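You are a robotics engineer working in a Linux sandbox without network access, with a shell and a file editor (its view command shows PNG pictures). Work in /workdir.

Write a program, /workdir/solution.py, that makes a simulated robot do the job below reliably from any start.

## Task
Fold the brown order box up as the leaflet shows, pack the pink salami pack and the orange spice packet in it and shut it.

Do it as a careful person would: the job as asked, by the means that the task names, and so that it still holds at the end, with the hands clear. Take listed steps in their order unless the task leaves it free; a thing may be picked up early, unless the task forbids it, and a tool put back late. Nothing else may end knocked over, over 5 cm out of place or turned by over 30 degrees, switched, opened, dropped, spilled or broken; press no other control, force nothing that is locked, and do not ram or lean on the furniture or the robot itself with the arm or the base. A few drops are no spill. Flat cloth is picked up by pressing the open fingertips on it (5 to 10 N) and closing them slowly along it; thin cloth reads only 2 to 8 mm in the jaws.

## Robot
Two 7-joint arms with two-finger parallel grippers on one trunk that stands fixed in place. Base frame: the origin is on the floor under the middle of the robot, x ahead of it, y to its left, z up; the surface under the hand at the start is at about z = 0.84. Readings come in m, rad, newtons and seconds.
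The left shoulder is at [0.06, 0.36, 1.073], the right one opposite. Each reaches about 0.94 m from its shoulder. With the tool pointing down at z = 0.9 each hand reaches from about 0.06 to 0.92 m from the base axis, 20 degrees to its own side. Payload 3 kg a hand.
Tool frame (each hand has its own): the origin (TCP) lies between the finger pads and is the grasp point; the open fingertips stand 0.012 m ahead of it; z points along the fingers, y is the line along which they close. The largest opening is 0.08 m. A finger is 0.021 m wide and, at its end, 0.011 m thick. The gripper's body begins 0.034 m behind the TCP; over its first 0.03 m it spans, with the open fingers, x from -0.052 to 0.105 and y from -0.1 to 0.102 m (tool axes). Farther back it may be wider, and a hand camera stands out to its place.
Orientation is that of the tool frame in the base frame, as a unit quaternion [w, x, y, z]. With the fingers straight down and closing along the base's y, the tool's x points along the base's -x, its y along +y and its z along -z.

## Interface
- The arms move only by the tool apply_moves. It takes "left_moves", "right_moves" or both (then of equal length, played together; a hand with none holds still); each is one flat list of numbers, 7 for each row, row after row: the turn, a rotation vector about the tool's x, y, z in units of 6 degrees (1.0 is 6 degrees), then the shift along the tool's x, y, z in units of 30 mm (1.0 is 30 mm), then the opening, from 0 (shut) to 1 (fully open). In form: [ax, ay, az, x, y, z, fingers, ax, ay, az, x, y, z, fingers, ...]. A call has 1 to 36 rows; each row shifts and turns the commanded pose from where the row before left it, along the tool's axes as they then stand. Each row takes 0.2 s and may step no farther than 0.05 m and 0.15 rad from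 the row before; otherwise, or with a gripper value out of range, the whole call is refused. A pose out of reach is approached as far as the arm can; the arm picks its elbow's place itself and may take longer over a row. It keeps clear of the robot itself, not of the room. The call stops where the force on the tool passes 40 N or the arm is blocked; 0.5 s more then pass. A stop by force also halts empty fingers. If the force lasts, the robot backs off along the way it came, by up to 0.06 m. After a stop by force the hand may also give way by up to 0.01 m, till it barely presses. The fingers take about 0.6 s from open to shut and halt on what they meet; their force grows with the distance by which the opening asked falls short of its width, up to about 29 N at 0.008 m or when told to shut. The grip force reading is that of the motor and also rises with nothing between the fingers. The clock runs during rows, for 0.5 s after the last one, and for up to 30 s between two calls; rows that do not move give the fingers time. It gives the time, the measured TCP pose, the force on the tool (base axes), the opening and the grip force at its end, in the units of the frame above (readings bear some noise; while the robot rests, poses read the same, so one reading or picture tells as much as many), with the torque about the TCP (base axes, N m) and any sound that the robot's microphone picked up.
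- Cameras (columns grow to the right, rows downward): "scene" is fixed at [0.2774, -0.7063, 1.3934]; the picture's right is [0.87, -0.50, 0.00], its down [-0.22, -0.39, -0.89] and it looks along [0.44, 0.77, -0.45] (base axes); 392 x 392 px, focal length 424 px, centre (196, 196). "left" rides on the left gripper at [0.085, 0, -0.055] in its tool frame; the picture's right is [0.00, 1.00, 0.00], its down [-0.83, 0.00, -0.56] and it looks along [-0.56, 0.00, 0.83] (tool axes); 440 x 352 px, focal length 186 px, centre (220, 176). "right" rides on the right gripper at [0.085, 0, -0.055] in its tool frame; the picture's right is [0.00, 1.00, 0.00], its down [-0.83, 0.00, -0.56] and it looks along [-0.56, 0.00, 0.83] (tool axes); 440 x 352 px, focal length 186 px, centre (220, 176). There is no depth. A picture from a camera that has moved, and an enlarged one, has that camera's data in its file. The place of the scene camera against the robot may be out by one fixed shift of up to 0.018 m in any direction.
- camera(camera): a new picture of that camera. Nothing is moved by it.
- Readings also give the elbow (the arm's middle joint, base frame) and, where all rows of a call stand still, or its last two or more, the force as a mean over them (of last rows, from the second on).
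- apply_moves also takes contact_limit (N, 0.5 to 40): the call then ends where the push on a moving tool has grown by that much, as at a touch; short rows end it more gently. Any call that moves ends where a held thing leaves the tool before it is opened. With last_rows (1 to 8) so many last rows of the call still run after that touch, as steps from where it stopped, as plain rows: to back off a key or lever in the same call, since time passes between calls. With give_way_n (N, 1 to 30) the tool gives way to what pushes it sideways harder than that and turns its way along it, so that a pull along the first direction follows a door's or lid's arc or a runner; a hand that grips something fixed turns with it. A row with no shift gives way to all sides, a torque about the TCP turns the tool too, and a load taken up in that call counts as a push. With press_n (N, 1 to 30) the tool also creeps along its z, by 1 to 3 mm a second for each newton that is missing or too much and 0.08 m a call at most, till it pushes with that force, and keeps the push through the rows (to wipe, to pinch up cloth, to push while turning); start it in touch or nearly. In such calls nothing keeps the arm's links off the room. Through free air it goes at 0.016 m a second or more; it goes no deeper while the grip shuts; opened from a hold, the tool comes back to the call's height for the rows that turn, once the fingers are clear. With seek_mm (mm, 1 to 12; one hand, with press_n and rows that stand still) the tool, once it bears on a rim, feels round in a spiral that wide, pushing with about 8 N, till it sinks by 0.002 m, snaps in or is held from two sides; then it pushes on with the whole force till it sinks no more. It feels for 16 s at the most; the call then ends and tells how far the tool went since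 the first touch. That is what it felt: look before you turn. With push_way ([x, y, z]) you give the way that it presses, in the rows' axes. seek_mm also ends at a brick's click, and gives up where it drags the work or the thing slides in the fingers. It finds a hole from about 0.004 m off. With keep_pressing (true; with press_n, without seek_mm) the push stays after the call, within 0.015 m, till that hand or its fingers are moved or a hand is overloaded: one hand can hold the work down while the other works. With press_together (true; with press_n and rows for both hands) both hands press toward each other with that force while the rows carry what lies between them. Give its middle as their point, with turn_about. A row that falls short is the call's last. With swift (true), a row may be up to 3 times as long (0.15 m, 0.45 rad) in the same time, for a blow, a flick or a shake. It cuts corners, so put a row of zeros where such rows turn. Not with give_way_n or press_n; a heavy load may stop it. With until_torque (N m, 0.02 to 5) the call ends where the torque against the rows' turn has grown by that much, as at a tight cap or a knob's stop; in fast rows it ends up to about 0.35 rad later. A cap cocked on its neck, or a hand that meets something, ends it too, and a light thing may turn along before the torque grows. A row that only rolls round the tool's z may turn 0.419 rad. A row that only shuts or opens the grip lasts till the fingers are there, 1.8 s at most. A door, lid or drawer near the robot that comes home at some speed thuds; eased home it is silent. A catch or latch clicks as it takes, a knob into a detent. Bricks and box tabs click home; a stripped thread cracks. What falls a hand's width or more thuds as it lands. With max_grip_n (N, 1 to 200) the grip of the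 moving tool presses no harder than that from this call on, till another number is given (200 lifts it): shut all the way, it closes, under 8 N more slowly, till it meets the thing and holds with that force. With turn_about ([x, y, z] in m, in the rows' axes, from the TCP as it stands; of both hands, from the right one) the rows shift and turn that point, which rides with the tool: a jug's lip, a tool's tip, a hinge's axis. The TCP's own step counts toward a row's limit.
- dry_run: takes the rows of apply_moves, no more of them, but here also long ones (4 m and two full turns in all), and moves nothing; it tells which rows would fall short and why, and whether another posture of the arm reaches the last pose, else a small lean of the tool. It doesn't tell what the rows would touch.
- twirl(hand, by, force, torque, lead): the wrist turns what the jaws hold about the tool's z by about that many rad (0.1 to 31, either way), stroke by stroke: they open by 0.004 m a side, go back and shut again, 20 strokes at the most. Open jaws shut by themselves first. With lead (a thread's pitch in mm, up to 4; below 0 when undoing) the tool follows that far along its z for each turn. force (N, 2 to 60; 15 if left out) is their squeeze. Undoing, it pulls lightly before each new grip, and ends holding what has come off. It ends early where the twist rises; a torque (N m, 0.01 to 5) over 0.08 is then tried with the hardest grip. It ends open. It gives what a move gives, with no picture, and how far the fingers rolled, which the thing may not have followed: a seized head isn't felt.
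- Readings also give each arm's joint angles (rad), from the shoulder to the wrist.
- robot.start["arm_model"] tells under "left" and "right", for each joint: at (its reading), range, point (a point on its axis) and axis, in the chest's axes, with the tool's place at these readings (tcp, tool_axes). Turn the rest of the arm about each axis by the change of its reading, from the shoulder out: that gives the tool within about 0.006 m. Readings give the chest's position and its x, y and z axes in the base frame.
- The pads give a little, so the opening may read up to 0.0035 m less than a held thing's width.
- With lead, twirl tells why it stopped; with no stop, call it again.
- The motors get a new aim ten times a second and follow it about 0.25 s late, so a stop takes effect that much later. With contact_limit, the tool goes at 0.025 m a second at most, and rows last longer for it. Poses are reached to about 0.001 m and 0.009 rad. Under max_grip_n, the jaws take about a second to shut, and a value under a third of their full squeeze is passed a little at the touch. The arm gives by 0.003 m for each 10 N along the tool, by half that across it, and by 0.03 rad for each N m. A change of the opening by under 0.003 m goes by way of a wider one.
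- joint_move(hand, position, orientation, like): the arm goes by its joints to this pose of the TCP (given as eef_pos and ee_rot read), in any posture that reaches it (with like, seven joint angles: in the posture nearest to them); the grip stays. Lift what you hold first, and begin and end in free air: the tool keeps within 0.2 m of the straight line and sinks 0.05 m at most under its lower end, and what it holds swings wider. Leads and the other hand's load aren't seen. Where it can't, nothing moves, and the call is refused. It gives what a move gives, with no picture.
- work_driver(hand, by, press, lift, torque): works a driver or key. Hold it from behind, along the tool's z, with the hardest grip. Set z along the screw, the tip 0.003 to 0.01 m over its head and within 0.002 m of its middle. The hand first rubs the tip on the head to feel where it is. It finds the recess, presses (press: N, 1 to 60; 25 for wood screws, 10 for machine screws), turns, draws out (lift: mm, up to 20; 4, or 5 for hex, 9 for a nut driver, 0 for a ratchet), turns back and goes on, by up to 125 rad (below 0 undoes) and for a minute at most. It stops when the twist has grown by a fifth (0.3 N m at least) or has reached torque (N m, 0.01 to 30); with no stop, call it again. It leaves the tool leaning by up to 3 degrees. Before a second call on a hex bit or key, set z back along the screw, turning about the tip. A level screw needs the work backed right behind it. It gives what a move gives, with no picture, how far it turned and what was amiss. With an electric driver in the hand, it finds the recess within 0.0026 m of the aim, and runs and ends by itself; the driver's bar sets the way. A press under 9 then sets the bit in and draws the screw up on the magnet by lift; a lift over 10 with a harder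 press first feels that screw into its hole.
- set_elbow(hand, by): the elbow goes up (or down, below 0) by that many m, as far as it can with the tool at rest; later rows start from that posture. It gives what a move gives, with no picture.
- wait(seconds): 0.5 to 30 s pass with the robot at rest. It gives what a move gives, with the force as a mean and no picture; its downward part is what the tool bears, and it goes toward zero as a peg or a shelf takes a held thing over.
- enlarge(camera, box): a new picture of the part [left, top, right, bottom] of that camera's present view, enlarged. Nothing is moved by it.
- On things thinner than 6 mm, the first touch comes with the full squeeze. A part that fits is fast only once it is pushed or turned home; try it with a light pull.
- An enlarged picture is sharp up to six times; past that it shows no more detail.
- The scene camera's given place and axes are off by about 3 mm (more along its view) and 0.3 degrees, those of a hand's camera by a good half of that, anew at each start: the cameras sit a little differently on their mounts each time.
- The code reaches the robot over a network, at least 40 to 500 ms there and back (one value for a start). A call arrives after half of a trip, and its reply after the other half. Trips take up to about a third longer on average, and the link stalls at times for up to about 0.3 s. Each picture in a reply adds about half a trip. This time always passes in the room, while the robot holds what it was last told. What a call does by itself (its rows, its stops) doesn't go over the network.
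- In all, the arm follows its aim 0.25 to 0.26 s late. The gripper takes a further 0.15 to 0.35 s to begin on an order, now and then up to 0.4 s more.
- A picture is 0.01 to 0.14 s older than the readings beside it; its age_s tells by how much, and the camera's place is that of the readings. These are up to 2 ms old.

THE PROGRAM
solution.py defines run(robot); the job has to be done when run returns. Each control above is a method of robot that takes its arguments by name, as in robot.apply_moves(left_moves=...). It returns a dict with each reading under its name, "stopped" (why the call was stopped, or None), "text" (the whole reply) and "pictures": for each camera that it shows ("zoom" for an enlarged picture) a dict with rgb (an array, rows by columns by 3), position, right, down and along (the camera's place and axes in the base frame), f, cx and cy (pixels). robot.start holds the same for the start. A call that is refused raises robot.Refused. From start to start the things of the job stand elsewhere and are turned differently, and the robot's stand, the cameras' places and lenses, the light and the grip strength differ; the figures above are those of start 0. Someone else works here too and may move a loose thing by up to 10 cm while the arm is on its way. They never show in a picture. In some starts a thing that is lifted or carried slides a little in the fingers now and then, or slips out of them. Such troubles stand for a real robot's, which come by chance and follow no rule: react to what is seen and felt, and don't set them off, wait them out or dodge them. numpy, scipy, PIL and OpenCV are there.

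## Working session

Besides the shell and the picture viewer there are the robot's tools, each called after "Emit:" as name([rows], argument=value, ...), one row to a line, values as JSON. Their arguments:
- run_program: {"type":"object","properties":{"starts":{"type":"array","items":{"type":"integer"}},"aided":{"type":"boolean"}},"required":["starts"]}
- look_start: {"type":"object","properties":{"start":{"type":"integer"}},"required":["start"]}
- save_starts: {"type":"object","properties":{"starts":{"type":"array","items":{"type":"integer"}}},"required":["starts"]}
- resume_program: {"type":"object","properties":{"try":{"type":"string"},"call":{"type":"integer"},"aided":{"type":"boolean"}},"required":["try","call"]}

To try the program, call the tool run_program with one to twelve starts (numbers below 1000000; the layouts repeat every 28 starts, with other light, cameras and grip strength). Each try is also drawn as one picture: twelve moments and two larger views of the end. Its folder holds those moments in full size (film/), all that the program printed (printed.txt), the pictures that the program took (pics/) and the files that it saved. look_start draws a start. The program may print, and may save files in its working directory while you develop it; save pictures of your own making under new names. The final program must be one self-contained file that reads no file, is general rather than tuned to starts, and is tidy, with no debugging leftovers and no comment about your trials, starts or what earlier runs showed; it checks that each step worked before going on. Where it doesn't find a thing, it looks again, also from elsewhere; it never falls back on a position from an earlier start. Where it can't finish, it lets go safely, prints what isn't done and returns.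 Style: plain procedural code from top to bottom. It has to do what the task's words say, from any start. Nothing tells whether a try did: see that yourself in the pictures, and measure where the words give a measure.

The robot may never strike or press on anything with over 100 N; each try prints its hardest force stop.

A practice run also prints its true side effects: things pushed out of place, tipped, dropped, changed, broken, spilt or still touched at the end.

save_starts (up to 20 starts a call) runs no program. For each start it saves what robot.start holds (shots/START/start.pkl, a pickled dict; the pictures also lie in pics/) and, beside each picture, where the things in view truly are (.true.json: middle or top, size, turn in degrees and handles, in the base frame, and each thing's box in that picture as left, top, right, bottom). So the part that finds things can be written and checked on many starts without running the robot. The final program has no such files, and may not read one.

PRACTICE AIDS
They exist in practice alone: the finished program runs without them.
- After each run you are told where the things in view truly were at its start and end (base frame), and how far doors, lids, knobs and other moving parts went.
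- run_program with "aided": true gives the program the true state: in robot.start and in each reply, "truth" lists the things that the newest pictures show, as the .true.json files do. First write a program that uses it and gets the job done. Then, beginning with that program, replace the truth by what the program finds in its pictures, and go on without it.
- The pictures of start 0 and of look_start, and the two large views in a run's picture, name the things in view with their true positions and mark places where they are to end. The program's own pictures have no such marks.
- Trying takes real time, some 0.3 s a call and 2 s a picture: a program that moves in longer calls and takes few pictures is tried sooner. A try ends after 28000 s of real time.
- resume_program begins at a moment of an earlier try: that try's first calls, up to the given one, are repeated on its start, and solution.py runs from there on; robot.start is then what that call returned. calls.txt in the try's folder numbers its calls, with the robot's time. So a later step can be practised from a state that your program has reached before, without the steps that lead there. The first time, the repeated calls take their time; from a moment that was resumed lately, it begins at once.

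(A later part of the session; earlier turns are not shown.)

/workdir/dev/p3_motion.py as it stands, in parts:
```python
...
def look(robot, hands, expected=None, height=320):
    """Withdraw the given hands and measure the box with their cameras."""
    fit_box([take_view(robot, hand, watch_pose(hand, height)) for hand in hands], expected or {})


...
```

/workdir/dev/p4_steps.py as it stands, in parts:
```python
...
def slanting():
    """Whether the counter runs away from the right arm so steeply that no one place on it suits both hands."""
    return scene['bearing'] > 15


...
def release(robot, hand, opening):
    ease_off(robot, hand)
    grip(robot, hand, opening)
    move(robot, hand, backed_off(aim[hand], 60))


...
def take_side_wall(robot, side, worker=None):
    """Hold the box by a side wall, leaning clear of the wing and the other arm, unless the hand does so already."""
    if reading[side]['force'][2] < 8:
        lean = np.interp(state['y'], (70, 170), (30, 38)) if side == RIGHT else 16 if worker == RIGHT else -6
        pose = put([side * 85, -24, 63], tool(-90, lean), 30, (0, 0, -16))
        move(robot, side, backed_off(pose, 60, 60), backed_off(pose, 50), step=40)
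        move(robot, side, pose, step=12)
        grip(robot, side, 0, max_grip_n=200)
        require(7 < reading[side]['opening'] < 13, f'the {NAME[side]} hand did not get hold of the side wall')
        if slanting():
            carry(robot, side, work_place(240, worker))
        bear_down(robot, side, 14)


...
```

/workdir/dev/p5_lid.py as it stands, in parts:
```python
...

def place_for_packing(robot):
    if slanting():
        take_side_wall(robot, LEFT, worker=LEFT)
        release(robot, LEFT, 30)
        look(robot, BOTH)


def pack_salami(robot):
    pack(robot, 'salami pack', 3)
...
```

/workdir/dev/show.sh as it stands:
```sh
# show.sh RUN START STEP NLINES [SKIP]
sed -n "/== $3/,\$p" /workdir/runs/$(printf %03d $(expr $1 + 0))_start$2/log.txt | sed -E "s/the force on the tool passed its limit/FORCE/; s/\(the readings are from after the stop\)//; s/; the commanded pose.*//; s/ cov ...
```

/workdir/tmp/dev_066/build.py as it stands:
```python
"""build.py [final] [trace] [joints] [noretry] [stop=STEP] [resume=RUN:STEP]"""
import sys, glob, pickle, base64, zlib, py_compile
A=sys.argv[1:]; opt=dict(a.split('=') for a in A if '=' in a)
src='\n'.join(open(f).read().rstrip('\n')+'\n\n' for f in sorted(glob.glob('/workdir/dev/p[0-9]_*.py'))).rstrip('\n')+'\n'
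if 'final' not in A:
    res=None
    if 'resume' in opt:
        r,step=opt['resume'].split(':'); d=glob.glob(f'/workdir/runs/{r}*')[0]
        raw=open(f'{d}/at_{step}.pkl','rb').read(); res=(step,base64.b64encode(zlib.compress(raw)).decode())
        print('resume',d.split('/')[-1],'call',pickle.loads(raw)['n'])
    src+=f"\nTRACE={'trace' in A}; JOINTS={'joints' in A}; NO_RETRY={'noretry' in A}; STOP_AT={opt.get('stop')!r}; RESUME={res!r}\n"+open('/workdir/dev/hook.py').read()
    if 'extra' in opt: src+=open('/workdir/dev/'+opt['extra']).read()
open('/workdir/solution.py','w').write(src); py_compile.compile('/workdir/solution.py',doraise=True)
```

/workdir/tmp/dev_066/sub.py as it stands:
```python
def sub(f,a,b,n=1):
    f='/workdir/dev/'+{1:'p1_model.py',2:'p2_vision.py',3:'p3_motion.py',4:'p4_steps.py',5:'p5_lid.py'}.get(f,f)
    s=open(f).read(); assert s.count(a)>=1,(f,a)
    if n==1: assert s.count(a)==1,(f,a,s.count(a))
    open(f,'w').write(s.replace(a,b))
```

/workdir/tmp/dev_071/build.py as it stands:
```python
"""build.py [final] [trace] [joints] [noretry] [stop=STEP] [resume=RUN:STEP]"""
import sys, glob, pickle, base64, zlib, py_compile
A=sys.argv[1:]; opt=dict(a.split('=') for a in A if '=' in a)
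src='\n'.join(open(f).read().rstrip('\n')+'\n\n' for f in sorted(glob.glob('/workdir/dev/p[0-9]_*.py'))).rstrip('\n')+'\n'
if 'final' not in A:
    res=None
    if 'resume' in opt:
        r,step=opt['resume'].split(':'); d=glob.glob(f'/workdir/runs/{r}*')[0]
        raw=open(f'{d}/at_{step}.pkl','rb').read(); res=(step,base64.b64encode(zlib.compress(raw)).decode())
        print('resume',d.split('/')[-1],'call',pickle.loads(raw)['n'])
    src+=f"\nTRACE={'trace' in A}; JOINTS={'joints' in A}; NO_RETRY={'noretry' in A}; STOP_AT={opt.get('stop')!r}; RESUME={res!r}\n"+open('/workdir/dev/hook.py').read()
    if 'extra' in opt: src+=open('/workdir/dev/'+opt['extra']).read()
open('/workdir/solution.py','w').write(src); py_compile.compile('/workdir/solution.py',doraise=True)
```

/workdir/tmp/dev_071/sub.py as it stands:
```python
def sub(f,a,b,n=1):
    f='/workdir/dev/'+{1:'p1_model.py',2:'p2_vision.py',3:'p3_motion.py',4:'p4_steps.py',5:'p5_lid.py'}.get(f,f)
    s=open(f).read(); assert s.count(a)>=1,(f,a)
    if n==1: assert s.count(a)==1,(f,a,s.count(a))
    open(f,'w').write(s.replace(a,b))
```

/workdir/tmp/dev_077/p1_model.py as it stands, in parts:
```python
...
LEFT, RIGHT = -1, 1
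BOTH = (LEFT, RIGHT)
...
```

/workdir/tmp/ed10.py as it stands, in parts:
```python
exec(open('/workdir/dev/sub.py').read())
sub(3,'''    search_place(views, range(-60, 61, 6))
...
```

```bash
cd /workdir; cat > tmp/ed11.py <<'EOF'
exec(open('/workdir/dev/sub.py').read())
sub(4,"else 16 if worker == RIGHT else -6\n","else 16\n")
sub(5,'''def place_for_packing(robot):
    if slanting():
        take_side_wall(robot, LEFT, worker=LEFT)
        release(robot, LEFT, 30)
        look(robot, BOTH)
''','''def place_for_packing(robot):
    """On a slanting counter, the right hand passes the box on to the left one, which is to pack and shut it."""
    if slanting():
        for hand in (RIGHT, LEFT):
            take_side_wall(robot, hand, worker=hand)
            release(robot, hand, 30)
            look(robot, BOTH)
''')
EOF
python3 tmp/ed11.py; python3 dev/kin1.py 2>&1 | cut -c1-220 | grep -A1 -E "place_for|prepare_left_wing (take|carry)"; sh dev/show.sh 77 85 prepare_right_wing 60 | grep -E "take_side|carry|bear_down|release|FIT|=="; python3 dev/build.py joints
```

```text
place_for_packing release r | col 63
place_for_packing place_for_packing l* | q0 0.3..1.0
place_for_packing place_for_packing l | q0 1.0..1.0
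place_for_packing take_side_wall l | q0 0.3..0.9
pack_salami search_packet l* | q0 1.0..1.1
== prepare_right_wing call 332 t=615.0 real 1098s
 333 take_side_wall L -84,-31,85.5 F-0,0,-0 w29.7 q0.3,-0.5,-1.1,2.8,-0.7,0.4,-0.2
 334 take_side_wall L -86,-16,36.4 F-0,0,1 w29.7 q0.6,-0.3,-1.4,2.8,-0.5,0.2,-0.3
 335 take_side_wall L -86,-16,36.0 F-0,0,-0 w8.8 q0.6,-0.3,-1.4,2.8,-0.5,0.2,-0.3
 336 carry L -86,-14,36.2 F-0,-0,0 w8.8 q0.5,-0.2,-1.1,2.9,-0.6,0.1,-0.0
 337 bear_down L -86,-14,36.0 F2,-3,14 w8.8 q0.5,-0.2,-1.1,2.9,-0.6,0.1,-0.0
 FIT21 r 436,405,-90.1 FW=88 BW=83 L=-48 TF=-2 m0.37 || err -0.4,0.3,-0.1 
 354 release L -84,-16,38.5 F-0,0,-0 w23.9 q0.5,-0.3,-1.0,2.9,-0.6,0.1,-0.0
 355 release L -84,-32,94.7 F-0,0,-1 w23.9 q0.3,-0.6,-0.8,2.9,-0.7,0.4,0.0
 FIT22 lr 436,404,-90.4 FW=87 BW=85 L=-47 TF=-1 RW=94 m0.37 || err 1.0,-0.7,-0.4 RW+3
== prepare_left_wing call 361 t=669.2 real 1172s
 362 take_side_wall R 84,-37,81.8 F-0,0,0 w29.7 q1.2,0.7,0.0,1.5,-0.9,0.9,1.8
 363 take_side_wall R 83,-7,43.0 F-0,-1,3 w29.7 q1.2,0.8,0.0,1.4,-0.9,0.8,1.8
 364 take_side_wall R 83,-7,42.9 F-0,-1,4 w8.7 q1.2,0.8,0.0,1.4,-0.9,0.8,1.7
 365 carry R 84,-6,43.1 F2,-0,3 w8.7 q1.0,0.9,0.2,1.3,-0.9,0.4,1.1
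 366 bear_down R 84,-6,42.9 F2,-1,13 w8.7 q1.0,0.9,0.2,1.3,-0.9,0.4,1.1
 FIT23 l 350,473,-46.2 FW=87 BW=84 L=-45 TF=-1 m0.18 || err 0.6,-0.8,-0.2 
 FIT24 l 350,473,-46.3 FW=88 BW=84 L=-45 LW=92 m0.20 || err 0.7,-0.9,-0.3 
== prepare_tuck call 386 t=719.6 real 1253s
```

```bash
cd /workdir; cat dev/p1_model.py; cat dev/build.py
```

```text
"""Fold the order box, pack the salami and the spice packet in it, and shut it.

Lengths are in mm, angles in degrees, forces in N. The box frame has its origin on the counter
under the middle of the box's base; u runs to the right, v toward the lid and z up. A hand pose
is (place, axes, opening) in the robot's base frame.
"""
import re
from contextlib import suppress

import cv2
import numpy as np
from scipy.spatial.transform import Rotation

LEFT, RIGHT = -1, 1
BOTH = (LEFT, RIGHT)
NAME = {LEFT: 'left', RIGHT: 'right'}
SHOULDER = {LEFT: np.array([60., 360.]), RIGHT: np.array([60., -360.])}
SHOULDER_HEIGHT = 1073.
CAMERA_PLACE = np.array([85., 0., -55.])
UP = np.array([0., 0., 1.])
CARD = 3.0
NARROW = 4      # the opening of fingers that push as one
FLANK = 13      # how far their outer faces then are from the middle
PACKETS = {'salami pack': (110, 48), 'spice packet': (85, 46)}
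PACKET_TOP = 21

# For pushing the flat blank, places in the plane are complex numbers.
BLANK_MIDDLE, BLANK_RADIUS = 50j, 120.      # of the blank's friction on the counter
PUSH_EDGES, PUSH_WAYS = np.array([(side * u + v * 1j, side * du + dv * 1j) for side in BOTH for u, v, du, dv in (
    (40, 251, 0, -1), (72, 215, -1, 0), (128, 160, -1, 0), (108, 179, -0.33, -0.94), (127.5, -72, -1, 0),
    (65, -107.5, 0, 1), (216, -24, -1, 0), (216, 24, -1, 0), (198, 42, 0, -1), (198, -42, 0, 1),
    (160, 44, 0, -1), (160, -44, 0, 1))]).T
PUSH_LENGTHS = np.array([0, 6, 12, 20, 30, 45, 60, 80, 100, 125, 150])

state = {}      # the box's place and crease angles, and the errors of the cameras' mounts
scene = {}      # the counter, the tray and the leaflet
reading = {}    # the robot's newest readings
aim = {}        # the pose that each hand was last told to take
pressing = {}   # the force with which a hand keeps bearing down
sounds = []     # all that the microphone has heard
done = set()    # the parts of the job that have been checked


class Failed(Exception):
    """A step did not have the effect that it should."""


def require(condition, trouble):
    if not condition:
        raise Failed(trouble)


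# ---------------------------------------------------------------- geometry

def cos(angle):
    return np.cos(np.radians(angle))


def sin(angle):
    return np.sin(np.radians(angle))


def unit(angle):
    return np.exp(1j * np.radians(angle))


def bearing(vector):
    return np.degrees(np.arctan2(vector[1], vector[0]))


def turned(spin):
    """The rotation matrix of a rotation vector."""
    return cv2.Rodrigues(np.radians(np.array(spin, float)))[0]


def rot_x(angle):
    return turned([angle, 0, 0])


def rot_y(angle):
    return turned([0, angle, 0])


def rot_z(angle):
    return turned([0, 0, angle])


def spin_between(axes, other_axes):
    return Rotation.from_matrix(axes.T @ other_axes).as_rotvec(degrees=True)


def tool(azimuth, lean=0):
    """Tool axes with the fingers down and the camera toward `azimuth`, leaning toward the camera."""
    return rot_z(azimuth) @ np.diag([1., -1., -1.]) @ rot_y(-lean)


def box_origin():
    return np.array([state['x'], state['y'], scene['height']])


def to_box(point):
    return (point - box_origin()) @ rot_z(state['yaw'])


def put(point, axes, opening=NARROW, spot=(0, 0, 12)):
    """The pose that brings `spot` of the tool (the fingertips) to `point` of the box frame."""
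    frame = rot_z(state['yaw'])
    return box_origin() + frame @ point - frame @ axes @ spot, frame @ axes, opening


def backed_off(pose, distance, rise=0):
    place, axes, opening = pose
    return place - distance * axes[:, 2] + rise * UP, axes, opening


def shifted(hand, shift):
    """The hand's present aim, shifted along the box's axes."""
    place, axes, opening = aim[hand]
    return place + rot_z(state['yaw']) @ shift, axes, opening


# ---------------------------------------------------------------- the box

def mirrored(half):
    return half + [(-u, v) for u, v in half[::-1]]


def make_panels():
    """For each panel of the blank: its parent, a point and the axis of its crease, and its outline."""
    ear = [(85, 49.5), (124, 49.5), (127.5, 53), (127.5, 88.5), (102, 103.5), (85, 104.5)]
    wing = [(77, 109), (90, 112), (100, 117), (110, 125), (120, 136), (128, 147), (128, 172), (77, 190)]
    tuck = [(72, 197), (72, 229), (70.3, 237.4), (65.6, 244.6), (58.4, 249.3), (50, 251)]
    inner = [(156.1, 44), (216, 41.5), (216, 10), (219, 9), (219, -9), (216, -10), (216, -41.5), (156.1, -44)]
    panels = {
        'base': (None, (0, 0), (0, 0), mirrored([(88.3, -46.4), (88.3, 46.4)])),
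        'front wall': ('base', (0, -46.4), (-1, 0), mirrored([(85, -46.4), (85, -107.5), (12, -107.5), (7, -100)])),
        'back wall': ('base', (0, 46.4), (1, 0), mirrored([(85, 46.4), (85, 107.3)])),
        'lid': ('back wall', (0, 107.3), (1, 0), mirrored([(77, 107.3), (77, 197)])),
        'tuck': ('lid', (0, 197), (1, 0), mirrored(tuck))}
    for side in BOTH:
        for name, parent, crease, outline in (
                ('front ear', 'front wall', 84.9, [(u, -v) for u, v in ear]),
                ('back ear', 'back wall', 84.9, ear),
                ('wing', 'lid', 77, wing),
                ('outer wall', 'base', 88.3, [(88.3, 48), (149.3, 48), (149.3, -48), (88.3, -48)]),
                ('wall top', ('outer wall', side), 149.3, [(149.3, 48), (156.1, 44), (156.1, -44), (149.3, -48)]),
                ('inner wall', ('wall top', side), 156.1, inner)):
            panels[name, side] = (parent, (side * crease, 0), (0, -side), [(side * u, v) for u, v in outline])
    return panels


def make_rim():
    """Points along all panels' outlines: their panel's number, their place and the outline's direction."""
    numbers, places, directions = [], [], []
    for number, (_, _, _, outline) in enumerate(PANELS.values()):
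        corners = np.c_[outline, np.zeros(len(outline))]
        for start, end in zip(corners, np.roll(corners, -1, 0)):
            length = np.linalg.norm(end - start)
            for along in np.arange(2.5, length - 2, 4):
                numbers.append(number)
                places.append(start + (end - start) * along / length)
                directions.append((end - start) / length)
    return np.array(numbers), np.array(places), np.array(directions)


PANELS = make_panels()
CREASES = [name for name in PANELS if name != 'base']
RIM_PANEL, RIM_PLACE, RIM_DIRECTION = make_rim()


def panel_frames(guess):
    """For each panel the rotation and the shift that take points of the flat blank into the base frame."""
    frames = {'base': (rot_z(guess['yaw']), np.array([guess['x'], guess['y'], scene['height']]))}
    for name in CREASES:
        parent, crease, axis, _ = PANELS[name]
        axes, origin = frames[parent]
        fold = turned(guess[name] * np.array([*axis, 0]))
        pivot = np.array([*crease, CARD / 2])
        frames[name] = (axes @ fold, origin + axes @ (pivot - fold @ pivot))
    return frames


def card_point(name, u, v):
    """Where a point of a panel now is, in the box frame."""
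    axes, origin = panel_frames(state)[name]
    return to_box(origin + axes @ [u, v, CARD / 2])


def lid_elevation():
    """The angle at which the lid rises from straight back: 90 when upright, 180 when shut."""
    return state['back wall'] + state['lid']


def lid_hinge(back_wall):
    return np.array([0, 46.4 + 61 * cos(back_wall), 1.5 + 61 * sin(back_wall)])


"""build.py [final] [trace] [joints] [noretry] [stop=STEP] [resume=RUN:STEP]"""
import sys, glob, pickle, base64, zlib, py_compile
A=sys.argv[1:]; opt=dict(a.split('=') for a in A if '=' in a)
src='\n'.join(open(f).read().rstrip('\n')+'\n\n' for f in sorted(glob.glob('/workdir/dev/p[0-9]_*.py'))).rstrip('\n')+'\n'
if 'final' not in A:
    res=None
    if 'resume' in opt:
        r,step=opt['resume'].split(':'); d=glob.glob(f'/workdir/runs/{r}*')[0]
        raw=open(f'{d}/at_{step}.pkl','rb').read(); res=(step,base64.b64encode(zlib.compress(raw)).decode())
        print('resume',d.split('/')[-1],'call',pickle.loads(raw)['n'])
    src+=f"\nTRACE={'trace' in A}; JOINTS={'joints' in A}; NO_RETRY={'noretry' in A}; STOP_AT={opt.get('stop')!r}; RESUME={res!r}\n"+open('/workdir/dev/hook.py').read()
    if 'extra' in opt: src+=open('/workdir/dev/'+opt['extra']).read()
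open('/workdir/solution.py','w').write(src); py_compile.compile('/workdir/solution.py',doraise=True)
```

Emit:
run_program(starts=[29,57,85,1009,1037,1065,1093,1121,1149,1177], aided=true)

```text
start 29: the program ran to its end; ended at 980 s after 514 calls; force stops 0; side effects: none; picture: runs/078_start29/film.png
truly, at the start (base frame, m): brown order box middle [0.251, 0.674, 0.841], turned -41.0 degrees; pink salami pack middle [0.594, 0.234, 0.853], turned -36.0 degrees; brown order box inside top [0.253, 0.677, 0.843], turned -41.0 degrees; orange spice packet middle [0.65, 0.294, 0.852], turned -45.0 degrees; brown order box right front ear middle [0.281, 0.548, 0.841], turned to -0.0 degrees (shut 90.0, open 0.0); brown order box right inner wall middle [0.391, 0.552, 0.841], turned to -0.0 degrees (shut 90.0, open 0.0); brown order box right wall top middle [0.366, 0.574, 0.841], turned to -0.0 degrees (shut 90.0, open 0.0); brown order box right outer wall middle [0.341, 0.596, 0.841], turned to -0.0 degrees (shut 90.0, open 0.0); small steel tray middle [0.619, 0.264, 0.846], turned -40.0 degrees; brown order box front wall middle [0.201, 0.616, 0.841], turned to 0.0 degrees (shut 90.0, open 0.0); brown order box right back ear middle [0.379, 0.662, 0.841], turned to 0.0 degrees (shut 90.0, open 0.0); brown order box back wall middle [0.301, 0.732, 0.841], turned to -0.0 degrees (shut 90.0, open 0.0); brown order box right lid wing middle [0.425, 0.724, 0.841], turned to 0.0 degrees (shut 90.0, open 0.0)
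truly, at the end (base frame, m): brown order box middle [0.417, 0.501, 0.841], turned -91.0 degrees; brown order box left wall top middle [0.419, 0.586, 0.903], turned to 89.0 degrees (shut 90.0, open 0.0); brown order box right wall top middle [0.416, 0.416, 0.903], turned to 89.2 degrees (shut 90.0, open 0.0); brown order box left outer wall middle [0.419, 0.589, 0.872], turned to 89.5 degrees (shut 90.0, open 0.0); brown order box left inner wall middle [0.418, 0.582, 0.873], turned to 90.3 degrees (shut 90.0, open 0.0); brown order box right outer wall middle [0.416, 0.412, 0.872], turned to 89.5 degrees (shut 90.0, open 0.0); brown order box right inner wall middle [0.417, 0.419, 0.873], turned to 90.1 degrees (shut 90.0, open 0.0); brown order box lid middle [0.42, 0.501, 0.9], turned to 93.5 degrees (shut 90.0, open 0.0); brown order box back wall middle [0.464, 0.5, 0.872], turned to 89.4 degrees (shut 90.0, open 0.0); brown order box front wall middle [0.372, 0.501, 0.872], turned to 91.1 degrees (shut 90.0, open 0.0); small steel tray middle [0.619, 0.264, 0.846], turned -40.0 degrees; measuring jug middle [0.622, 0.948, 0.912], turned -45.0 degrees; order box leaflet middle [0.737, 0.503, 0.973], turned -45.0 degrees; washing-up liquid middle [0.523, 1.075, 0.952], turned -45.0 degrees
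truly, parts that move: brown order box right front ear turns from 90 (shut) to 0 (open) degrees: -0 at the start, -31.3 to 164.5 on the way, 89.4 at the end; brown order box right inner wall turns from 90 (shut) to 0 (open) degrees: -0 at the start, -0 to 111.2 on the way, 90.1 at the end; brown order box right wall top turns from 90 (shut) to 0 (open) degrees: -0 at the start, -0 to 94.7 on the way, 89.2 at the end; brown order box right outer wall turns from 90 (shut) to 0 (open) degrees: -0 at the start, -0.2 to 90.4 on the way, 89.5 at the end; brown order box front wall turns from 90 (shut) to 0 (open) degrees: 0 at the start, 0 to 150.7 on the way, 91.1 at the end; brown order box right back ear turns from 90 (shut) to 0 (open) degrees: 0 at the start, -1.3 to 155.3 on the way, 89.3 at the end; brown order box back wall turns from 90 (shut) to 0 (open) degrees: -0 at the start, -0 to 137.8 on the way, 89.4 at the end; brown order box right lid wing turns from 90 (shut) to 0 (open) degrees: 0 at the start, -0.9 to 172 on the way, 91.4 at the end
The box is folded, packed and shut.

start 57: the program ran to its end; ended at 1016 s after 540 calls; force stops 0; side effects: none; picture: runs/078_start57/film.png
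truly, at the start (base frame, m): brown order box middle [0.251, 0.674, 0.841], turned -41.0 degrees; pink salami pack middle [0.594, 0.234, 0.853], turned -36.0 degrees; brown order box inside top [0.253, 0.677, 0.843], turned -41.0 degrees; orange spice packet middle [0.65, 0.293, 0.852], turned -45.0 degrees; brown order box right inner wall middle [0.391, 0.552, 0.841], turned to -0.0 degrees (shut 90.0, open 0.0); brown order box right wall top middle [0.366, 0.574, 0.841], turned to -0.0 degrees (shut 90.0, open 0.0); small steel tray middle [0.619, 0.264, 0.846], turned -40.0 degrees; brown order box right outer wall middle [0.341, 0.596, 0.841], turned to -0.0 degrees (shut 90.0, open 0.0); order box leaflet middle [0.737, 0.503, 0.973], turned -45.0 degrees; brown order box right back ear middle [0.38, 0.662, 0.841], turned to 0.0 degrees (shut 90.0, open 0.0); brown order box right front ear middle [0.281, 0.548, 0.841], turned to -0.0 degrees (shut 90.0, open 0.0); brown order box right lid wing middle [0.425, 0.724, 0.841], turned to 0.0 degrees (shut 90.0, open 0.0); brown order box back wall middle [0.301, 0.732, 0.841], turned to -0.0 degrees (shut 90.0, open 0.0); brown order box front wall middle [0.201, 0.616, 0.841], turned to 0.0 degrees (shut 90.0, open 0.0)
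truly, at the end (base frame, m): brown order box middle [0.416, 0.503, 0.841], turned -89.0 degrees; brown order box left wall top middle [0.415, 0.588, 0.903], turned to 90.0 degrees (shut 90.0, open 0.0); brown order box right wall top middle [0.417, 0.418, 0.903], turned to 89.2 degrees (shut 90.0, open 0.0); brown order box left outer wall middle [0.415, 0.591, 0.872], turned to 89.5 degrees (shut 90.0, open 0.0); brown order box left inner wall middle [0.415, 0.584, 0.873], turned to 89.3 degrees (shut 90.0, open 0.0); brown order box right outer wall middle [0.417, 0.414, 0.872], turned to 89.5 degrees (shut 90.0, open 0.0); brown order box right inner wall middle [0.417, 0.421, 0.873], turned to 90.1 degrees (shut 90.0, open 0.0); brown order box lid middle [0.418, 0.503, 0.9], turned to 93.7 degrees (shut 90.0, open 0.0); brown order box back wall middle [0.463, 0.503, 0.872], turned to 89.3 degrees (shut 90.0, open 0.0); brown order box front wall middle [0.37, 0.502, 0.872], turned to 91.2 degrees (shut 90.0, open 0.0); small steel tray middle [0.619, 0.264, 0.846], turned -40.0 degrees; measuring jug middle [0.622, 0.947, 0.912], turned -45.0 degrees; order box leaflet middle [0.737, 0.503, 0.973], turned -45.0 degrees; washing-up liquid middle [0.523, 1.075, 0.952], turned -45.0 degrees
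truly, parts that move: brown order box right inner wall turns from 90 (shut) to 0 (open) degrees: -0 at the start, -0 to 110.1 on the way, 90.1 at the end; brown order box right wall top turns from 90 (shut) to 0 (open) degrees: -0 at the start, -0 to 95.5 on the way, 89.2 at the end; brown order box right outer wall turns from 90 (shut) to 0 (open) degrees: -0 at the start, -0.2 to 90.4 on the way, 89.5 at the end; brown order box right back ear turns from 90 (shut) to 0 (open) degrees: 0 at the start, -2.9 to 155.7 on the way, 89.3 at the end; brown order box right front ear turns from 90 (shut) to 0 (open) degrees: -0 at the start, -33.1 to 166.8 on the way, 89.4 at the end; brown order box right lid wing turns from 90 (shut) to 0 (open) degrees: 0 at the start, -0.6 to 172 on the way, 90.8 at the end; brown order box back wall turns from 90 (shut) to 0 (open) degrees: -0 at the start, -0 to 137.8 on the way, 89.3 at the end; brown order box front wall turns from 90 (shut) to 0 (open) degrees: 0 at the start, 0 to 151.4 on the way, 91.2 at the end
The box is folded, packed and shut.

start 85: the program ran to its end; ended at 1077 s after 586 calls; force stops 2, the hardest at 40 N; side effects: none; picture: runs/078_start85/film.png
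truly, at the start (base frame, m): brown order box middle [0.251, 0.674, 0.841], turned -41.0 degrees; pink salami pack middle [0.594, 0.234, 0.853], turned -36.0 degrees; brown order box inside top [0.253, 0.677, 0.843], turned -41.0 degrees; orange spice packet middle [0.65, 0.293, 0.852], turned -45.0 degrees; brown order box right inner wall middle [0.391, 0.552, 0.841], turned to -0.0 degrees (shut 90.0, open 0.0); brown order box right wall top middle [0.366, 0.574, 0.841], turned to -0.0 degrees (shut 90.0, open 0.0); brown order box right outer wall middle [0.341, 0.596, 0.841], turned to -0.0 degrees (shut 90.0, open 0.0); brown order box right front ear middle [0.281, 0.548, 0.841], turned to -0.0 degrees (shut 90.0, open 0.0); brown order box right back ear middle [0.38, 0.662, 0.841], turned to 0.0 degrees (shut 90.0, open 0.0); small steel tray middle [0.619, 0.264, 0.846], turned -40.0 degrees; brown order box right lid wing middle [0.425, 0.724, 0.841], turned to 0.0 degrees (shut 90.0, open 0.0); brown order box front wall middle [0.201, 0.616, 0.841], turned to 0.0 degrees (shut 90.0, open 0.0); brown order box back wall middle [0.301, 0.732, 0.841], turned to -0.0 degrees (shut 90.0, open 0.0); brown order box lid middle [0.35, 0.789, 0.841], turned to -0.0 degrees (shut 90.0, open 0.0); order box leaflet middle [0.737, 0.503, 0.973], turned -45.0 degrees; brown order box tuck flap middle [0.397, 0.843, 0.841], turned to -0.0 degrees (shut 90.0, open 0.0)
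truly, at the end (base frame, m): brown order box middle [0.419, 0.498, 0.841], turned -91.0 degrees; brown order box left wall top middle [0.42, 0.583, 0.903], turned to 87.6 degrees (shut 90.0, open 0.0); brown order box right wall top middle [0.418, 0.412, 0.903], turned to 89.6 degrees (shut 90.0, open 0.0); brown order box left outer wall middle [0.42, 0.586, 0.872], turned to 89.5 degrees (shut 90.0, open 0.0); brown order box right outer wall middle [0.418, 0.409, 0.872], turned to 89.5 degrees (shut 90.0, open 0.0); brown order box left inner wall middle [0.42, 0.579, 0.873], turned to 91.7 degrees (shut 90.0, open 0.0); brown order box right inner wall middle [0.418, 0.416, 0.873], turned to 89.8 degrees (shut 90.0, open 0.0); brown order box lid middle [0.421, 0.498, 0.9], turned to 93.6 degrees (shut 90.0, open 0.0); brown order box back wall middle [0.466, 0.497, 0.872], turned to 89.3 degrees (shut 90.0, open 0.0); brown order box front wall middle [0.373, 0.498, 0.872], turned to 91.2 degrees (shut 90.0, open 0.0); small steel tray middle [0.619, 0.264, 0.846], turned -40.0 degrees; order box leaflet middle [0.751, 0.58, 0.973], turned -65.0 degrees; measuring jug middle [0.622, 0.947, 0.912], turned -45.0 degrees; washing-up liquid middle [0.523, 1.075, 0.952], turned -45.0 degrees
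truly, parts that move: brown order box right inner wall turns from 90 (shut) to 0 (open) degrees: -0 at the start, -0 to 111 on the way, 89.8 at the end; brown order box right wall top turns from 90 (shut) to 0 (open) degrees: -0 at the start, -0 to 93.9 on the way, 89.6 at the end; brown order box right outer wall turns from 90 (shut) to 0 (open) degrees: -0 at the start, -0.2 to 90.4 on the way, 89.5 at the end; brown order box right front ear turns from 90 (shut) to 0 (open) degrees: -0 at the start, -31.3 to 165.4 on the way, 89.4 at the end; brown order box right back ear turns from 90 (shut) to 0 (open) degrees: 0 at the start, -3 to 153.1 on the way, 89.3 at the end; brown order box right lid wing turns from 90 (shut) to 0 (open) degrees: 0 at the start, -0.1 to 172 on the way, 89.1 at the end; brown order box front wall turns from 90 (shut) to 0 (open) degrees: 0 at the start, 0 to 150.6 on the way, 91.2 at the end; brown order box back wall turns from 90 (shut) to 0 (open) degrees: -0 at the start, -0 to 137.8 on the way, 89.3 at the end
pack_spice: the left hand did not get hold of the spice packet
The box is folded, packed and shut.

start 1009: the program ran to its end; ended at 993 s after 519 calls; force stops 0; side effects: none; picture: runs/078_start1009/film.png
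truly, at the start (base frame, m): brown order box middle [0.251, 0.674, 0.841], turned -41.0 degrees; pink salami pack middle [0.594, 0.234, 0.853], turned -36.0 degrees; brown order box inside top [0.253, 0.677, 0.843], turned -41.0 degrees; orange spice packet middle [0.65, 0.294, 0.852], turned -45.0 degrees; brown order box right inner wall middle [0.391, 0.552, 0.841], turned to -0.0 degrees (shut 90.0, open 0.0); brown order box right wall top middle [0.366, 0.574, 0.841], turned to -0.0 degrees (shut 90.0, open 0.0); brown order box right outer wall middle [0.341, 0.596, 0.841], turned to -0.0 degrees (shut 90.0, open 0.0); brown order box right front ear middle [0.281, 0.548, 0.841], turned to -0.0 degrees (shut 90.0, open 0.0); brown order box right back ear middle [0.379, 0.662, 0.841], turned to 0.0 degrees (shut 90.0, open 0.0); brown order box right lid wing middle [0.425, 0.724, 0.841], turned to 0.0 degrees (shut 90.0, open 0.0); brown order box front wall middle [0.201, 0.616, 0.841], turned to 0.0 degrees (shut 90.0, open 0.0); brown order box back wall middle [0.301, 0.732, 0.841], turned to -0.0 degrees (shut 90.0, open 0.0); brown order box lid middle [0.35, 0.789, 0.841], turned to -0.0 degrees (shut 90.0, open 0.0); order box leaflet middle [0.737, 0.503, 0.973], turned -45.0 degrees; brown order box tuck flap middle [0.397, 0.844, 0.841], turned to -0.0 degrees (shut 90.0, open 0.0); brown order box left front ear middle [0.122, 0.685, 0.841], turned to -0.0 degrees (shut 90.0, open 0.0)
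truly, at the end (base frame, m): brown order box middle [0.417, 0.497, 0.841], turned -90.0 degrees; brown order box left wall top middle [0.416, 0.582, 0.903], turned to 89.3 degrees (shut 90.0, open 0.0); brown order box right wall top middle [0.417, 0.412, 0.903], turned to 89.0 degrees (shut 90.0, open 0.0); brown order box left outer wall middle [0.416, 0.585, 0.872], turned to 89.5 degrees (shut 90.0, open 0.0); brown order box left inner wall middle [0.416, 0.578, 0.873], turned to 90.1 degrees (shut 90.0, open 0.0); brown order box right outer wall middle [0.417, 0.408, 0.872], turned to 89.5 degrees (shut 90.0, open 0.0); brown order box right inner wall middle [0.417, 0.415, 0.873], turned to 90.3 degrees (shut 90.0, open 0.0); brown order box lid middle [0.418, 0.497, 0.9], turned to 92.7 degrees (shut 90.0, open 0.0); brown order box back wall middle [0.463, 0.497, 0.872], turned to 90.3 degrees (shut 90.0, open 0.0); brown order box front wall middle [0.37, 0.497, 0.872], turned to 90.2 degrees (shut 90.0, open 0.0); small steel tray middle [0.619, 0.264, 0.846], turned -40.0 degrees; measuring jug middle [0.622, 0.948, 0.912], turned -45.0 degrees; order box leaflet middle [0.737, 0.503, 0.973], turned -45.0 degrees; washing-up liquid middle [0.523, 1.075, 0.952], turned -45.0 degrees
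truly, parts that move: brown order box right inner wall turns from 90 (shut) to 0 (open) degrees: -0 at the start, -0 to 109.6 on the way, 90.3 at the end; brown order box right wall top turns from 90 (shut) to 0 (open) degrees: -0 at the start, -0 to 96.4 on the way, 89 at the end; brown order box right outer wall turns from 90 (shut) to 0 (open) degrees: -0 at the start, -0.2 to 90.4 on the way, 89.5 at the end; brown order box right front ear turns from 90 (shut) to 0 (open) degrees: -0 at the start, -35.8 to 162.5 on the way, 89.3 at the end; brown order box right back ear turns from 90 (shut) to 0 (open) degrees: 0 at the start, -1.2 to 149.8 on the way, 89.3 at the end; brown order box right lid wing turns from 90 (shut) to 0 (open) degrees: 0 at the start, -0.1 to 172 on the way, 90.1 at the end; brown order box front wall turns from 90 (shut) to 0 (open) degrees: 0 at the start, 0 to 152.1 on the way, 90.2 at the end; brown order box back wall turns from 90 (shut) to 0 (open) degrees: -0 at the start, -0 to 137.8 on the way, 90.3 at the end
The box is folded, packed and shut.

start 1037: the program ran to its end; ended at 306 s after 158 calls; force stops 0; side effects: none; picture: runs/078_start1037/film.png
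truly, at the start (base frame, m): brown order box middle [0.251, 0.674, 0.841], turned -41.0 degrees; pink salami pack middle [0.594, 0.234, 0.853], turned -36.0 degrees; brown order box inside top [0.253, 0.677, 0.843], turned -41.0 degrees; orange spice packet middle [0.65, 0.293, 0.852], turned -45.0 degrees; brown order box right inner wall middle [0.391, 0.552, 0.841], turned to -0.0 degrees (shut 90.0, open 0.0); brown order box right wall top middle [0.366, 0.574, 0.841], turned to -0.0 degrees (shut 90.0, open 0.0); brown order box right front ear middle [0.281, 0.548, 0.841], turned to -0.0 degrees (shut 90.0, open 0.0); brown order box right outer wall middle [0.341, 0.596, 0.841], turned to -0.0 degrees (shut 90.0, open 0.0); brown order box right back ear middle [0.38, 0.662, 0.841], turned to 0.0 degrees (shut 90.0, open 0.0); order box leaflet middle [0.737, 0.503, 0.973], turned -45.0 degrees; brown order box front wall middle [0.201, 0.616, 0.841], turned to 0.0 degrees (shut 90.0, open 0.0); brown order box right lid wing middle [0.425, 0.724, 0.841], turned to 0.0 degrees (shut 90.0, open 0.0); small steel tray middle [0.619, 0.264, 0.846], turned -40.0 degrees; brown order box back wall middle [0.301, 0.732, 0.841], turned to -0.0 degrees (shut 90.0, open 0.0); brown order box lid middle [0.35, 0.789, 0.841], turned to -0.0 degrees (shut 90.0, open 0.0)
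truly, at the end (base frame, m): brown order box middle [0.336, 0.484, 0.841], turned -8.0 degrees; pink salami pack middle [0.594, 0.234, 0.853], turned -36.0 degrees; brown order box inside top [0.336, 0.488, 0.843], turned -8.0 degrees; orange spice packet middle [0.65, 0.293, 0.852], turned -45.0 degrees; brown order box right front ear middle [0.429, 0.395, 0.842], turned to 0.1 degrees (shut 90.0, open 0.0); brown order box front wall middle [0.325, 0.409, 0.842], turned to 1.0 degrees (shut 90.0, open 0.0); brown order box right outer wall middle [0.453, 0.468, 0.842], turned to 0.2 degrees (shut 90.0, open 0.0); brown order box right wall top middle [0.487, 0.463, 0.842], turned to 0.0 degrees (shut 90.0, open 0.0); brown order box left front ear middle [0.221, 0.425, 0.842], turned to 0.0 degrees (shut 90.0, open 0.0); brown order box right inner wall middle [0.52, 0.458, 0.842], turned to 0.0 degrees (shut 90.0, open 0.0); small steel tray middle [0.619, 0.264, 0.846], turned -40.0 degrees; brown order box right back ear middle [0.449, 0.537, 0.86], turned to 0.0 degrees (shut 90.0, open 0.0); brown order box back wall middle [0.346, 0.554, 0.861], turned to 40.0 degrees (shut 90.0, open 0.0); brown order box tuck flap middle [0.361, 0.665, 0.956], turned to 1.3 degrees (shut 90.0, open 0.0); brown order box left outer wall middle [0.218, 0.501, 0.842], turned to 0.0 degrees (shut 90.0, open 0.0); brown order box left lid wing middle [0.256, 0.624, 0.909], turned to -0.3 degrees (shut 90.0, open 0.0)
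truly, parts that move: brown order box right inner wall turns from 90 (shut) to 0 (open) degrees: -0 at the start, -0 to -0 on the way, 0 at the end; brown order box right wall top turns from 90 (shut) to 0 (open) degrees: -0 at the start, -0 to -0 on the way, 0 at the end; brown order box right front ear turns from 90 (shut) to 0 (open) degrees: -0 at the start, -0 to 0.1 on the way, 0.1 at the end; brown order box right outer wall turns from 90 (shut) to 0 (open) degrees: -0 at the start, -0 to 0.3 on the way, 0.2 at the end; brown order box right back ear turns from 90 (shut) to 0 (open) degrees: 0 at the start, 0 to 0 on the way, 0 at the end; brown order box front wall turns from 90 (shut) to 0 (open) degrees: 0 at the start, 0 to 1.1 on the way, 1 at the end; brown order box right lid wing turns from 90 (shut) to 0 (open) degrees: 0 at the start, 0 to 0 on the way, 0 at the end; brown order box back wall turns from 90 (shut) to 0 (open) degrees: -0 at the start, -0 to 86.8 on the way, 40 at the end
raise_back_wall: the right hand cannot reach its place
raise_back_wall: the right hand was stopped: stopped in row 1 (left hand): the arm was blocked (upper arm on the other arm); the commanded pose is now the measured one
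raise_back_wall: the right hand cannot reach its place
Not done: raise back wall, fold front wall, build right side, open lid wide, build left side, prepare right wing, prepare left wing, prepare tuck, place for packing, pack salami, pack spice, bring lid over, shut lid

start 1065: the program ran to its end; ended at 982 s after 521 calls; force stops 0; side effects: none; picture: runs/078_start1065/film.png
truly, at the start (base frame, m): brown order box middle [0.251, 0.674, 0.841], turned -41.0 degrees; pink salami pack middle [0.594, 0.234, 0.853], turned -36.0 degrees; brown order box inside top [0.253, 0.677, 0.843], turned -41.0 degrees; orange spice packet middle [0.65, 0.293, 0.852], turned -45.0 degrees; brown order box right inner wall middle [0.391, 0.552, 0.841], turned to -0.0 degrees (shut 90.0, open 0.0); brown order box right wall top middle [0.366, 0.574, 0.841], turned to -0.0 degrees (shut 90.0, open 0.0); brown order box right front ear middle [0.281, 0.548, 0.841], turned to -0.0 degrees (shut 90.0, open 0.0); brown order box right outer wall middle [0.341, 0.596, 0.841], turned to -0.0 degrees (shut 90.0, open 0.0); brown order box right back ear middle [0.38, 0.662, 0.841], turned to 0.0 degrees (shut 90.0, open 0.0); brown order box front wall middle [0.201, 0.616, 0.841], turned to 0.0 degrees (shut 90.0, open 0.0); brown order box right lid wing middle [0.425, 0.724, 0.841], turned to 0.0 degrees (shut 90.0, open 0.0); brown order box back wall middle [0.301, 0.732, 0.841], turned to -0.0 degrees (shut 90.0, open 0.0); small steel tray middle [0.619, 0.264, 0.846], turned -40.0 degrees; brown order box left front ear middle [0.122, 0.685, 0.841], turned to -0.0 degrees (shut 90.0, open 0.0); order box leaflet middle [0.737, 0.503, 0.973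], turned -45.0 degrees; brown order box lid middle [0.35, 0.789, 0.841], turned to -0.0 degrees (shut 90.0, open 0.0)
truly, at the end (base frame, m): brown order box left wall top middle [0.421, 0.583, 0.903], turned to 87.4 degrees (shut 90.0, open 0.0); brown order box right wall top middle [0.418, 0.413, 0.903], turned to 87.2 degrees (shut 90.0, open 0.0); brown order box left outer wall middle [0.421, 0.586, 0.872], turned to 89.5 degrees (shut 90.0, open 0.0); brown order box right outer wall middle [0.418, 0.409, 0.872], turned to 89.5 degrees (shut 90.0, open 0.0); brown order box left inner wall middle [0.421, 0.579, 0.873], turned to 92.0 degrees (shut 90.0, open 0.0); brown order box right inner wall middle [0.418, 0.417, 0.873], turned to 92.1 degrees (shut 90.0, open 0.0); brown order box lid middle [0.422, 0.498, 0.9], turned to 93.6 degrees (shut 90.0, open 0.0); brown order box back wall middle [0.466, 0.497, 0.872], turned to 89.3 degrees (shut 90.0, open 0.0); brown order box front wall middle [0.373, 0.499, 0.872], turned to 91.2 degrees (shut 90.0, open 0.0); small steel tray middle [0.619, 0.264, 0.846], turned -40.0 degrees; measuring jug middle [0.622, 0.947, 0.912], turned -45.0 degrees; order box leaflet middle [0.737, 0.503, 0.973], turned -45.0 degrees; washing-up liquid middle [0.523, 1.075, 0.952], turned -45.0 degrees
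truly, parts that move: brown order box right inner wall turns from 90 (shut) to 0 (open) degrees: -0 at the start, -0 to 109.9 on the way, 92.1 at the end; brown order box right wall top turns from 90 (shut) to 0 (open) degrees: -0 at the start, -0 to 92.4 on the way, 87.2 at the end; brown order box right front ear turns from 90 (shut) to 0 (open) degrees: -0 at the start, -25.5 to 169.2 on the way, 89.4 at the end; brown order box right outer wall turns from 90 (shut) to 0 (open) degrees: -0 at the start, -0.2 to 90.4 on the way, 89.5 at the end; brown order box right back ear turns from 90 (shut) to 0 (open) degrees: 0 at the start, -1.2 to 154.9 on the way, 89.3 at the end; brown order box front wall turns from 90 (shut) to 0 (open) degrees: 0 at the start, 0 to 148.6 on the way, 91.2 at the end; brown order box right lid wing turns from 90 (shut) to 0 (open) degrees: 0 at the start, -0.3 to 172 on the way, 90.7 at the end; brown order box back wall turns from 90 (shut) to 0 (open) degrees: -0 at the start, -0 to 137.8 on the way, 89.3 at the end
The box is folded, packed and shut.

start 1093: the program ran to its end; ended at 1085 s after 563 calls; force stops 2, the hardest at 40 N; side effects: none; picture: runs/078_start1093/film.png
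truly, at the start (base frame, m): brown order box middle [0.251, 0.674, 0.841], turned -41.0 degrees; pink salami pack middle [0.594, 0.234, 0.853], turned -36.0 degrees; brown order box inside top [0.253, 0.677, 0.843], turned -41.0 degrees; orange spice packet middle [0.65, 0.294, 0.852], turned -45.0 degrees; brown order box right inner wall middle [0.391, 0.552, 0.841], turned to -0.0 degrees (shut 90.0, open 0.0); brown order box right wall top middle [0.366, 0.574, 0.841], turned to -0.0 degrees (shut 90.0, open 0.0); brown order box right outer wall middle [0.341, 0.596, 0.841], turned to -0.0 degrees (shut 90.0, open 0.0); brown order box right front ear middle [0.281, 0.548, 0.841], turned to -0.0 degrees (shut 90.0, open 0.0); brown order box right back ear middle [0.379, 0.662, 0.841], turned to 0.0 degrees (shut 90.0, open 0.0); brown order box front wall middle [0.201, 0.616, 0.841], turned to 0.0 degrees (shut 90.0, open 0.0); brown order box right lid wing middle [0.425, 0.724, 0.841], turned to 0.0 degrees (shut 90.0, open 0.0); brown order box back wall middle [0.301, 0.732, 0.841], turned to -0.0 degrees (shut 90.0, open 0.0); order box leaflet middle [0.737, 0.503, 0.973], turned -45.0 degrees; brown order box lid middle [0.35, 0.789, 0.841], turned to -0.0 degrees (shut 90.0, open 0.0); small steel tray middle [0.619, 0.264, 0.846], turned -40.0 degrees; brown order box left front ear middle [0.122, 0.685, 0.841], turned to -0.0 degrees (shut 90.0, open 0.0)
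truly, at the end (base frame, m): brown order box middle [0.419, 0.5, 0.841], turned -90.0 degrees; brown order box left wall top middle [0.42, 0.585, 0.903], turned to 88.8 degrees (shut 90.0, open 0.0); brown order box right wall top middle [0.419, 0.415, 0.903], turned to 88.4 degrees (shut 90.0, open 0.0); brown order box left outer wall middle [0.42, 0.588, 0.872], turned to 89.5 degrees (shut 90.0, open 0.0); brown order box left inner wall middle [0.42, 0.581, 0.873], turned to 90.6 degrees (shut 90.0, open 0.0); brown order box right outer wall middle [0.419, 0.411, 0.872], turned to 89.5 degrees (shut 90.0, open 0.0); brown order box right inner wall middle [0.419, 0.418, 0.873], turned to 90.9 degrees (shut 90.0, open 0.0); brown order box lid middle [0.421, 0.5, 0.9], turned to 93.2 degrees (shut 90.0, open 0.0); brown order box back wall middle [0.466, 0.5, 0.872], turned to 89.8 degrees (shut 90.0, open 0.0); brown order box front wall middle [0.373, 0.5, 0.872], turned to 90.7 degrees (shut 90.0, open 0.0); small steel tray middle [0.619, 0.264, 0.846], turned -40.0 degrees; order box leaflet middle [0.748, 0.585, 0.973], turned -65.0 degrees; measuring jug middle [0.622, 0.948, 0.912], turned -45.0 degrees; washing-up liquid middle [0.523, 1.075, 0.952], turned -45.0 degrees
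truly, parts that move: brown order box right inner wall turns from 90 (shut) to 0 (open) degrees: -0 at the start, -0 to 110.6 on the way, 90.9 at the end; brown order box right wall top turns from 90 (shut) to 0 (open) degrees: -0 at the start, -0 to 93.9 on the way, 88.4 at the end; brown order box right outer wall turns from 90 (shut) to 0 (open) degrees: -0 at the start, -0.2 to 90.5 on the way, 89.5 at the end; brown order box right front ear turns from 90 (shut) to 0 (open) degrees: -0 at the start, -31.2 to 164.5 on the way, 89.3 at the end; brown order box right back ear turns from 90 (shut) to 0 (open) degrees: 0 at the start, -1.1 to 153.1 on the way, 89.3 at the end; brown order box front wall turns from 90 (shut) to 0 (open) degrees: 0 at the start, 0 to 150.7 on the way, 90.7 at the end; brown order box right lid wing turns from 90 (shut) to 0 (open) degrees: 0 at the start, -0.5 to 172 on the way, 90.3 at the end; brown order box back wall turns from 90 (shut) to 0 (open) degrees: -0 at the start, -0 to 137.9 on the way, 89.8 at the end
pack_spice: the left hand was stopped: stopped in row 6 (left hand): the held thing left the tool; the commanded pose is now the measured one
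The box is folded, packed and shut.

start 1121: the program ran to its end; ended at 912 s after 511 calls; force stops 1, the hardest at 40 N; side effects: none; picture: runs/078_start1121/film.png
truly, at the start (base frame, m): brown order box middle [0.251, 0.674, 0.841], turned -41.0 degrees; pink salami pack middle [0.594, 0.234, 0.853], turned -36.0 degrees; brown order box inside top [0.253, 0.677, 0.843], turned -41.0 degrees; orange spice packet middle [0.65, 0.294, 0.852], turned -45.0 degrees; brown order box right inner wall middle [0.391, 0.552, 0.841], turned to -0.0 degrees (shut 90.0, open 0.0); brown order box right wall top middle [0.366, 0.574, 0.841], turned to -0.0 degrees (shut 90.0, open 0.0); brown order box right front ear middle [0.281, 0.548, 0.841], turned to -0.0 degrees (shut 90.0, open 0.0); brown order box right outer wall middle [0.341, 0.596, 0.841], turned to -0.0 degrees (shut 90.0, open 0.0); brown order box right back ear middle [0.379, 0.662, 0.841], turned to 0.0 degrees (shut 90.0, open 0.0); small steel tray middle [0.619, 0.264, 0.846], turned -40.0 degrees; brown order box front wall middle [0.201, 0.616, 0.841], turned to 0.0 degrees (shut 90.0, open 0.0); order box leaflet middle [0.737, 0.503, 0.973], turned -45.0 degrees; brown order box right lid wing middle [0.425, 0.724, 0.841], turned to 0.0 degrees (shut 90.0, open 0.0); brown order box back wall middle [0.301, 0.732, 0.841], turned to -0.0 degrees (shut 90.0, open 0.0)
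truly, at the end (base frame, m): brown order box middle [0.418, 0.496, 0.841], turned -90.0 degrees; brown order box left wall top middle [0.419, 0.581, 0.903], turned to 88.7 degrees (shut 90.0, open 0.0); brown order box right wall top middle [0.418, 0.411, 0.903], turned to 88.7 degrees (shut 90.0, open 0.0); brown order box left outer wall middle [0.419, 0.584, 0.872], turned to 89.5 degrees (shut 90.0, open 0.0); brown order box right outer wall middle [0.418, 0.407, 0.872], turned to 89.5 degrees (shut 90.0, open 0.0); brown order box left inner wall middle [0.419, 0.577, 0.873], turned to 90.7 degrees (shut 90.0, open 0.0); brown order box right inner wall middle [0.418, 0.414, 0.873], turned to 90.6 degrees (shut 90.0, open 0.0); brown order box lid middle [0.421, 0.496, 0.9], turned to 93.6 degrees (shut 90.0, open 0.0); brown order box back wall middle [0.465, 0.495, 0.872], turned to 89.3 degrees (shut 90.0, open 0.0); brown order box front wall middle [0.373, 0.496, 0.872], turned to 91.2 degrees (shut 90.0, open 0.0); small steel tray middle [0.619, 0.264, 0.846], turned -40.0 degrees; measuring jug middle [0.622, 0.948, 0.912], turned -45.0 degrees; order box leaflet middle [0.737, 0.503, 0.973], turned -45.0 degrees; washing-up liquid middle [0.523, 1.075, 0.952], turned -45.0 degrees
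truly, parts that move: brown order box right inner wall turns from 90 (shut) to 0 (open) degrees: -0 at the start, -0 to 110.3 on the way, 90.6 at the end; brown order box right wall top turns from 90 (shut) to 0 (open) degrees: -0 at the start, -0 to 95.9 on the way, 88.7 at the end; brown order box right front ear turns from 90 (shut) to 0 (open) degrees: -0 at the start, -33.8 to 167.2 on the way, 89.3 at the end; brown order box right outer wall turns from 90 (shut) to 0 (open) degrees: -0 at the start, -0.2 to 90.4 on the way, 89.5 at the end; brown order box right back ear turns from 90 (shut) to 0 (open) degrees: 0 at the start, -2.9 to 150.8 on the way, 89.3 at the end; brown order box front wall turns from 90 (shut) to 0 (open) degrees: 0 at the start, 0 to 151.2 on the way, 91.2 at the end; brown order box right lid wing turns from 90 (shut) to 0 (open) degrees: 0 at the start, 0 to 172 on the way, 89.8 at the end; brown order box back wall turns from 90 (shut) to 0 (open) degrees: -0 at the start, -0 to 138 on the way, 89.3 at the end
The box is folded, packed and shut.

start 1149: the program ran to its end; ended at 972 s after 521 calls; force stops 0; side effects: none; picture: runs/078_start1149/film.png
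truly, at the start (base frame, m): brown order box middle [0.251, 0.674, 0.841], turned -41.0 degrees; pink salami pack middle [0.594, 0.234, 0.853], turned -36.0 degrees; brown order box inside top [0.253, 0.677, 0.843], turned -41.0 degrees; orange spice packet middle [0.65, 0.294, 0.852], turned -45.0 degrees; brown order box right inner wall middle [0.391, 0.552, 0.841], turned to -0.0 degrees (shut 90.0, open 0.0); brown order box right wall top middle [0.366, 0.574, 0.841], turned to -0.0 degrees (shut 90.0, open 0.0); brown order box right outer wall middle [0.341, 0.596, 0.841], turned to -0.0 degrees (shut 90.0, open 0.0); brown order box right front ear middle [0.281, 0.548, 0.841], turned to -0.0 degrees (shut 90.0, open 0.0); brown order box right back ear middle [0.379, 0.662, 0.841], turned to 0.0 degrees (shut 90.0, open 0.0); brown order box right lid wing middle [0.425, 0.724, 0.841], turned to 0.0 degrees (shut 90.0, open 0.0); brown order box front wall middle [0.201, 0.616, 0.841], turned to 0.0 degrees (shut 90.0, open 0.0); brown order box back wall middle [0.301, 0.732, 0.841], turned to -0.0 degrees (shut 90.0, open 0.0); brown order box lid middle [0.35, 0.789, 0.841], turned to -0.0 degrees (shut 90.0, open 0.0); brown order box tuck flap middle [0.397, 0.844, 0.841], turned to -0.0 degrees (shut 90.0, open 0.0); brown order box left front ear middle [0.122, 0.685, 0.841], turned to -0.0 degrees (shut 90.0, open 0.0); brown order box left back ear middle [0.22, 0.8, 0.841], turned to 0.0 degrees (shut 90.0, open 0.0)
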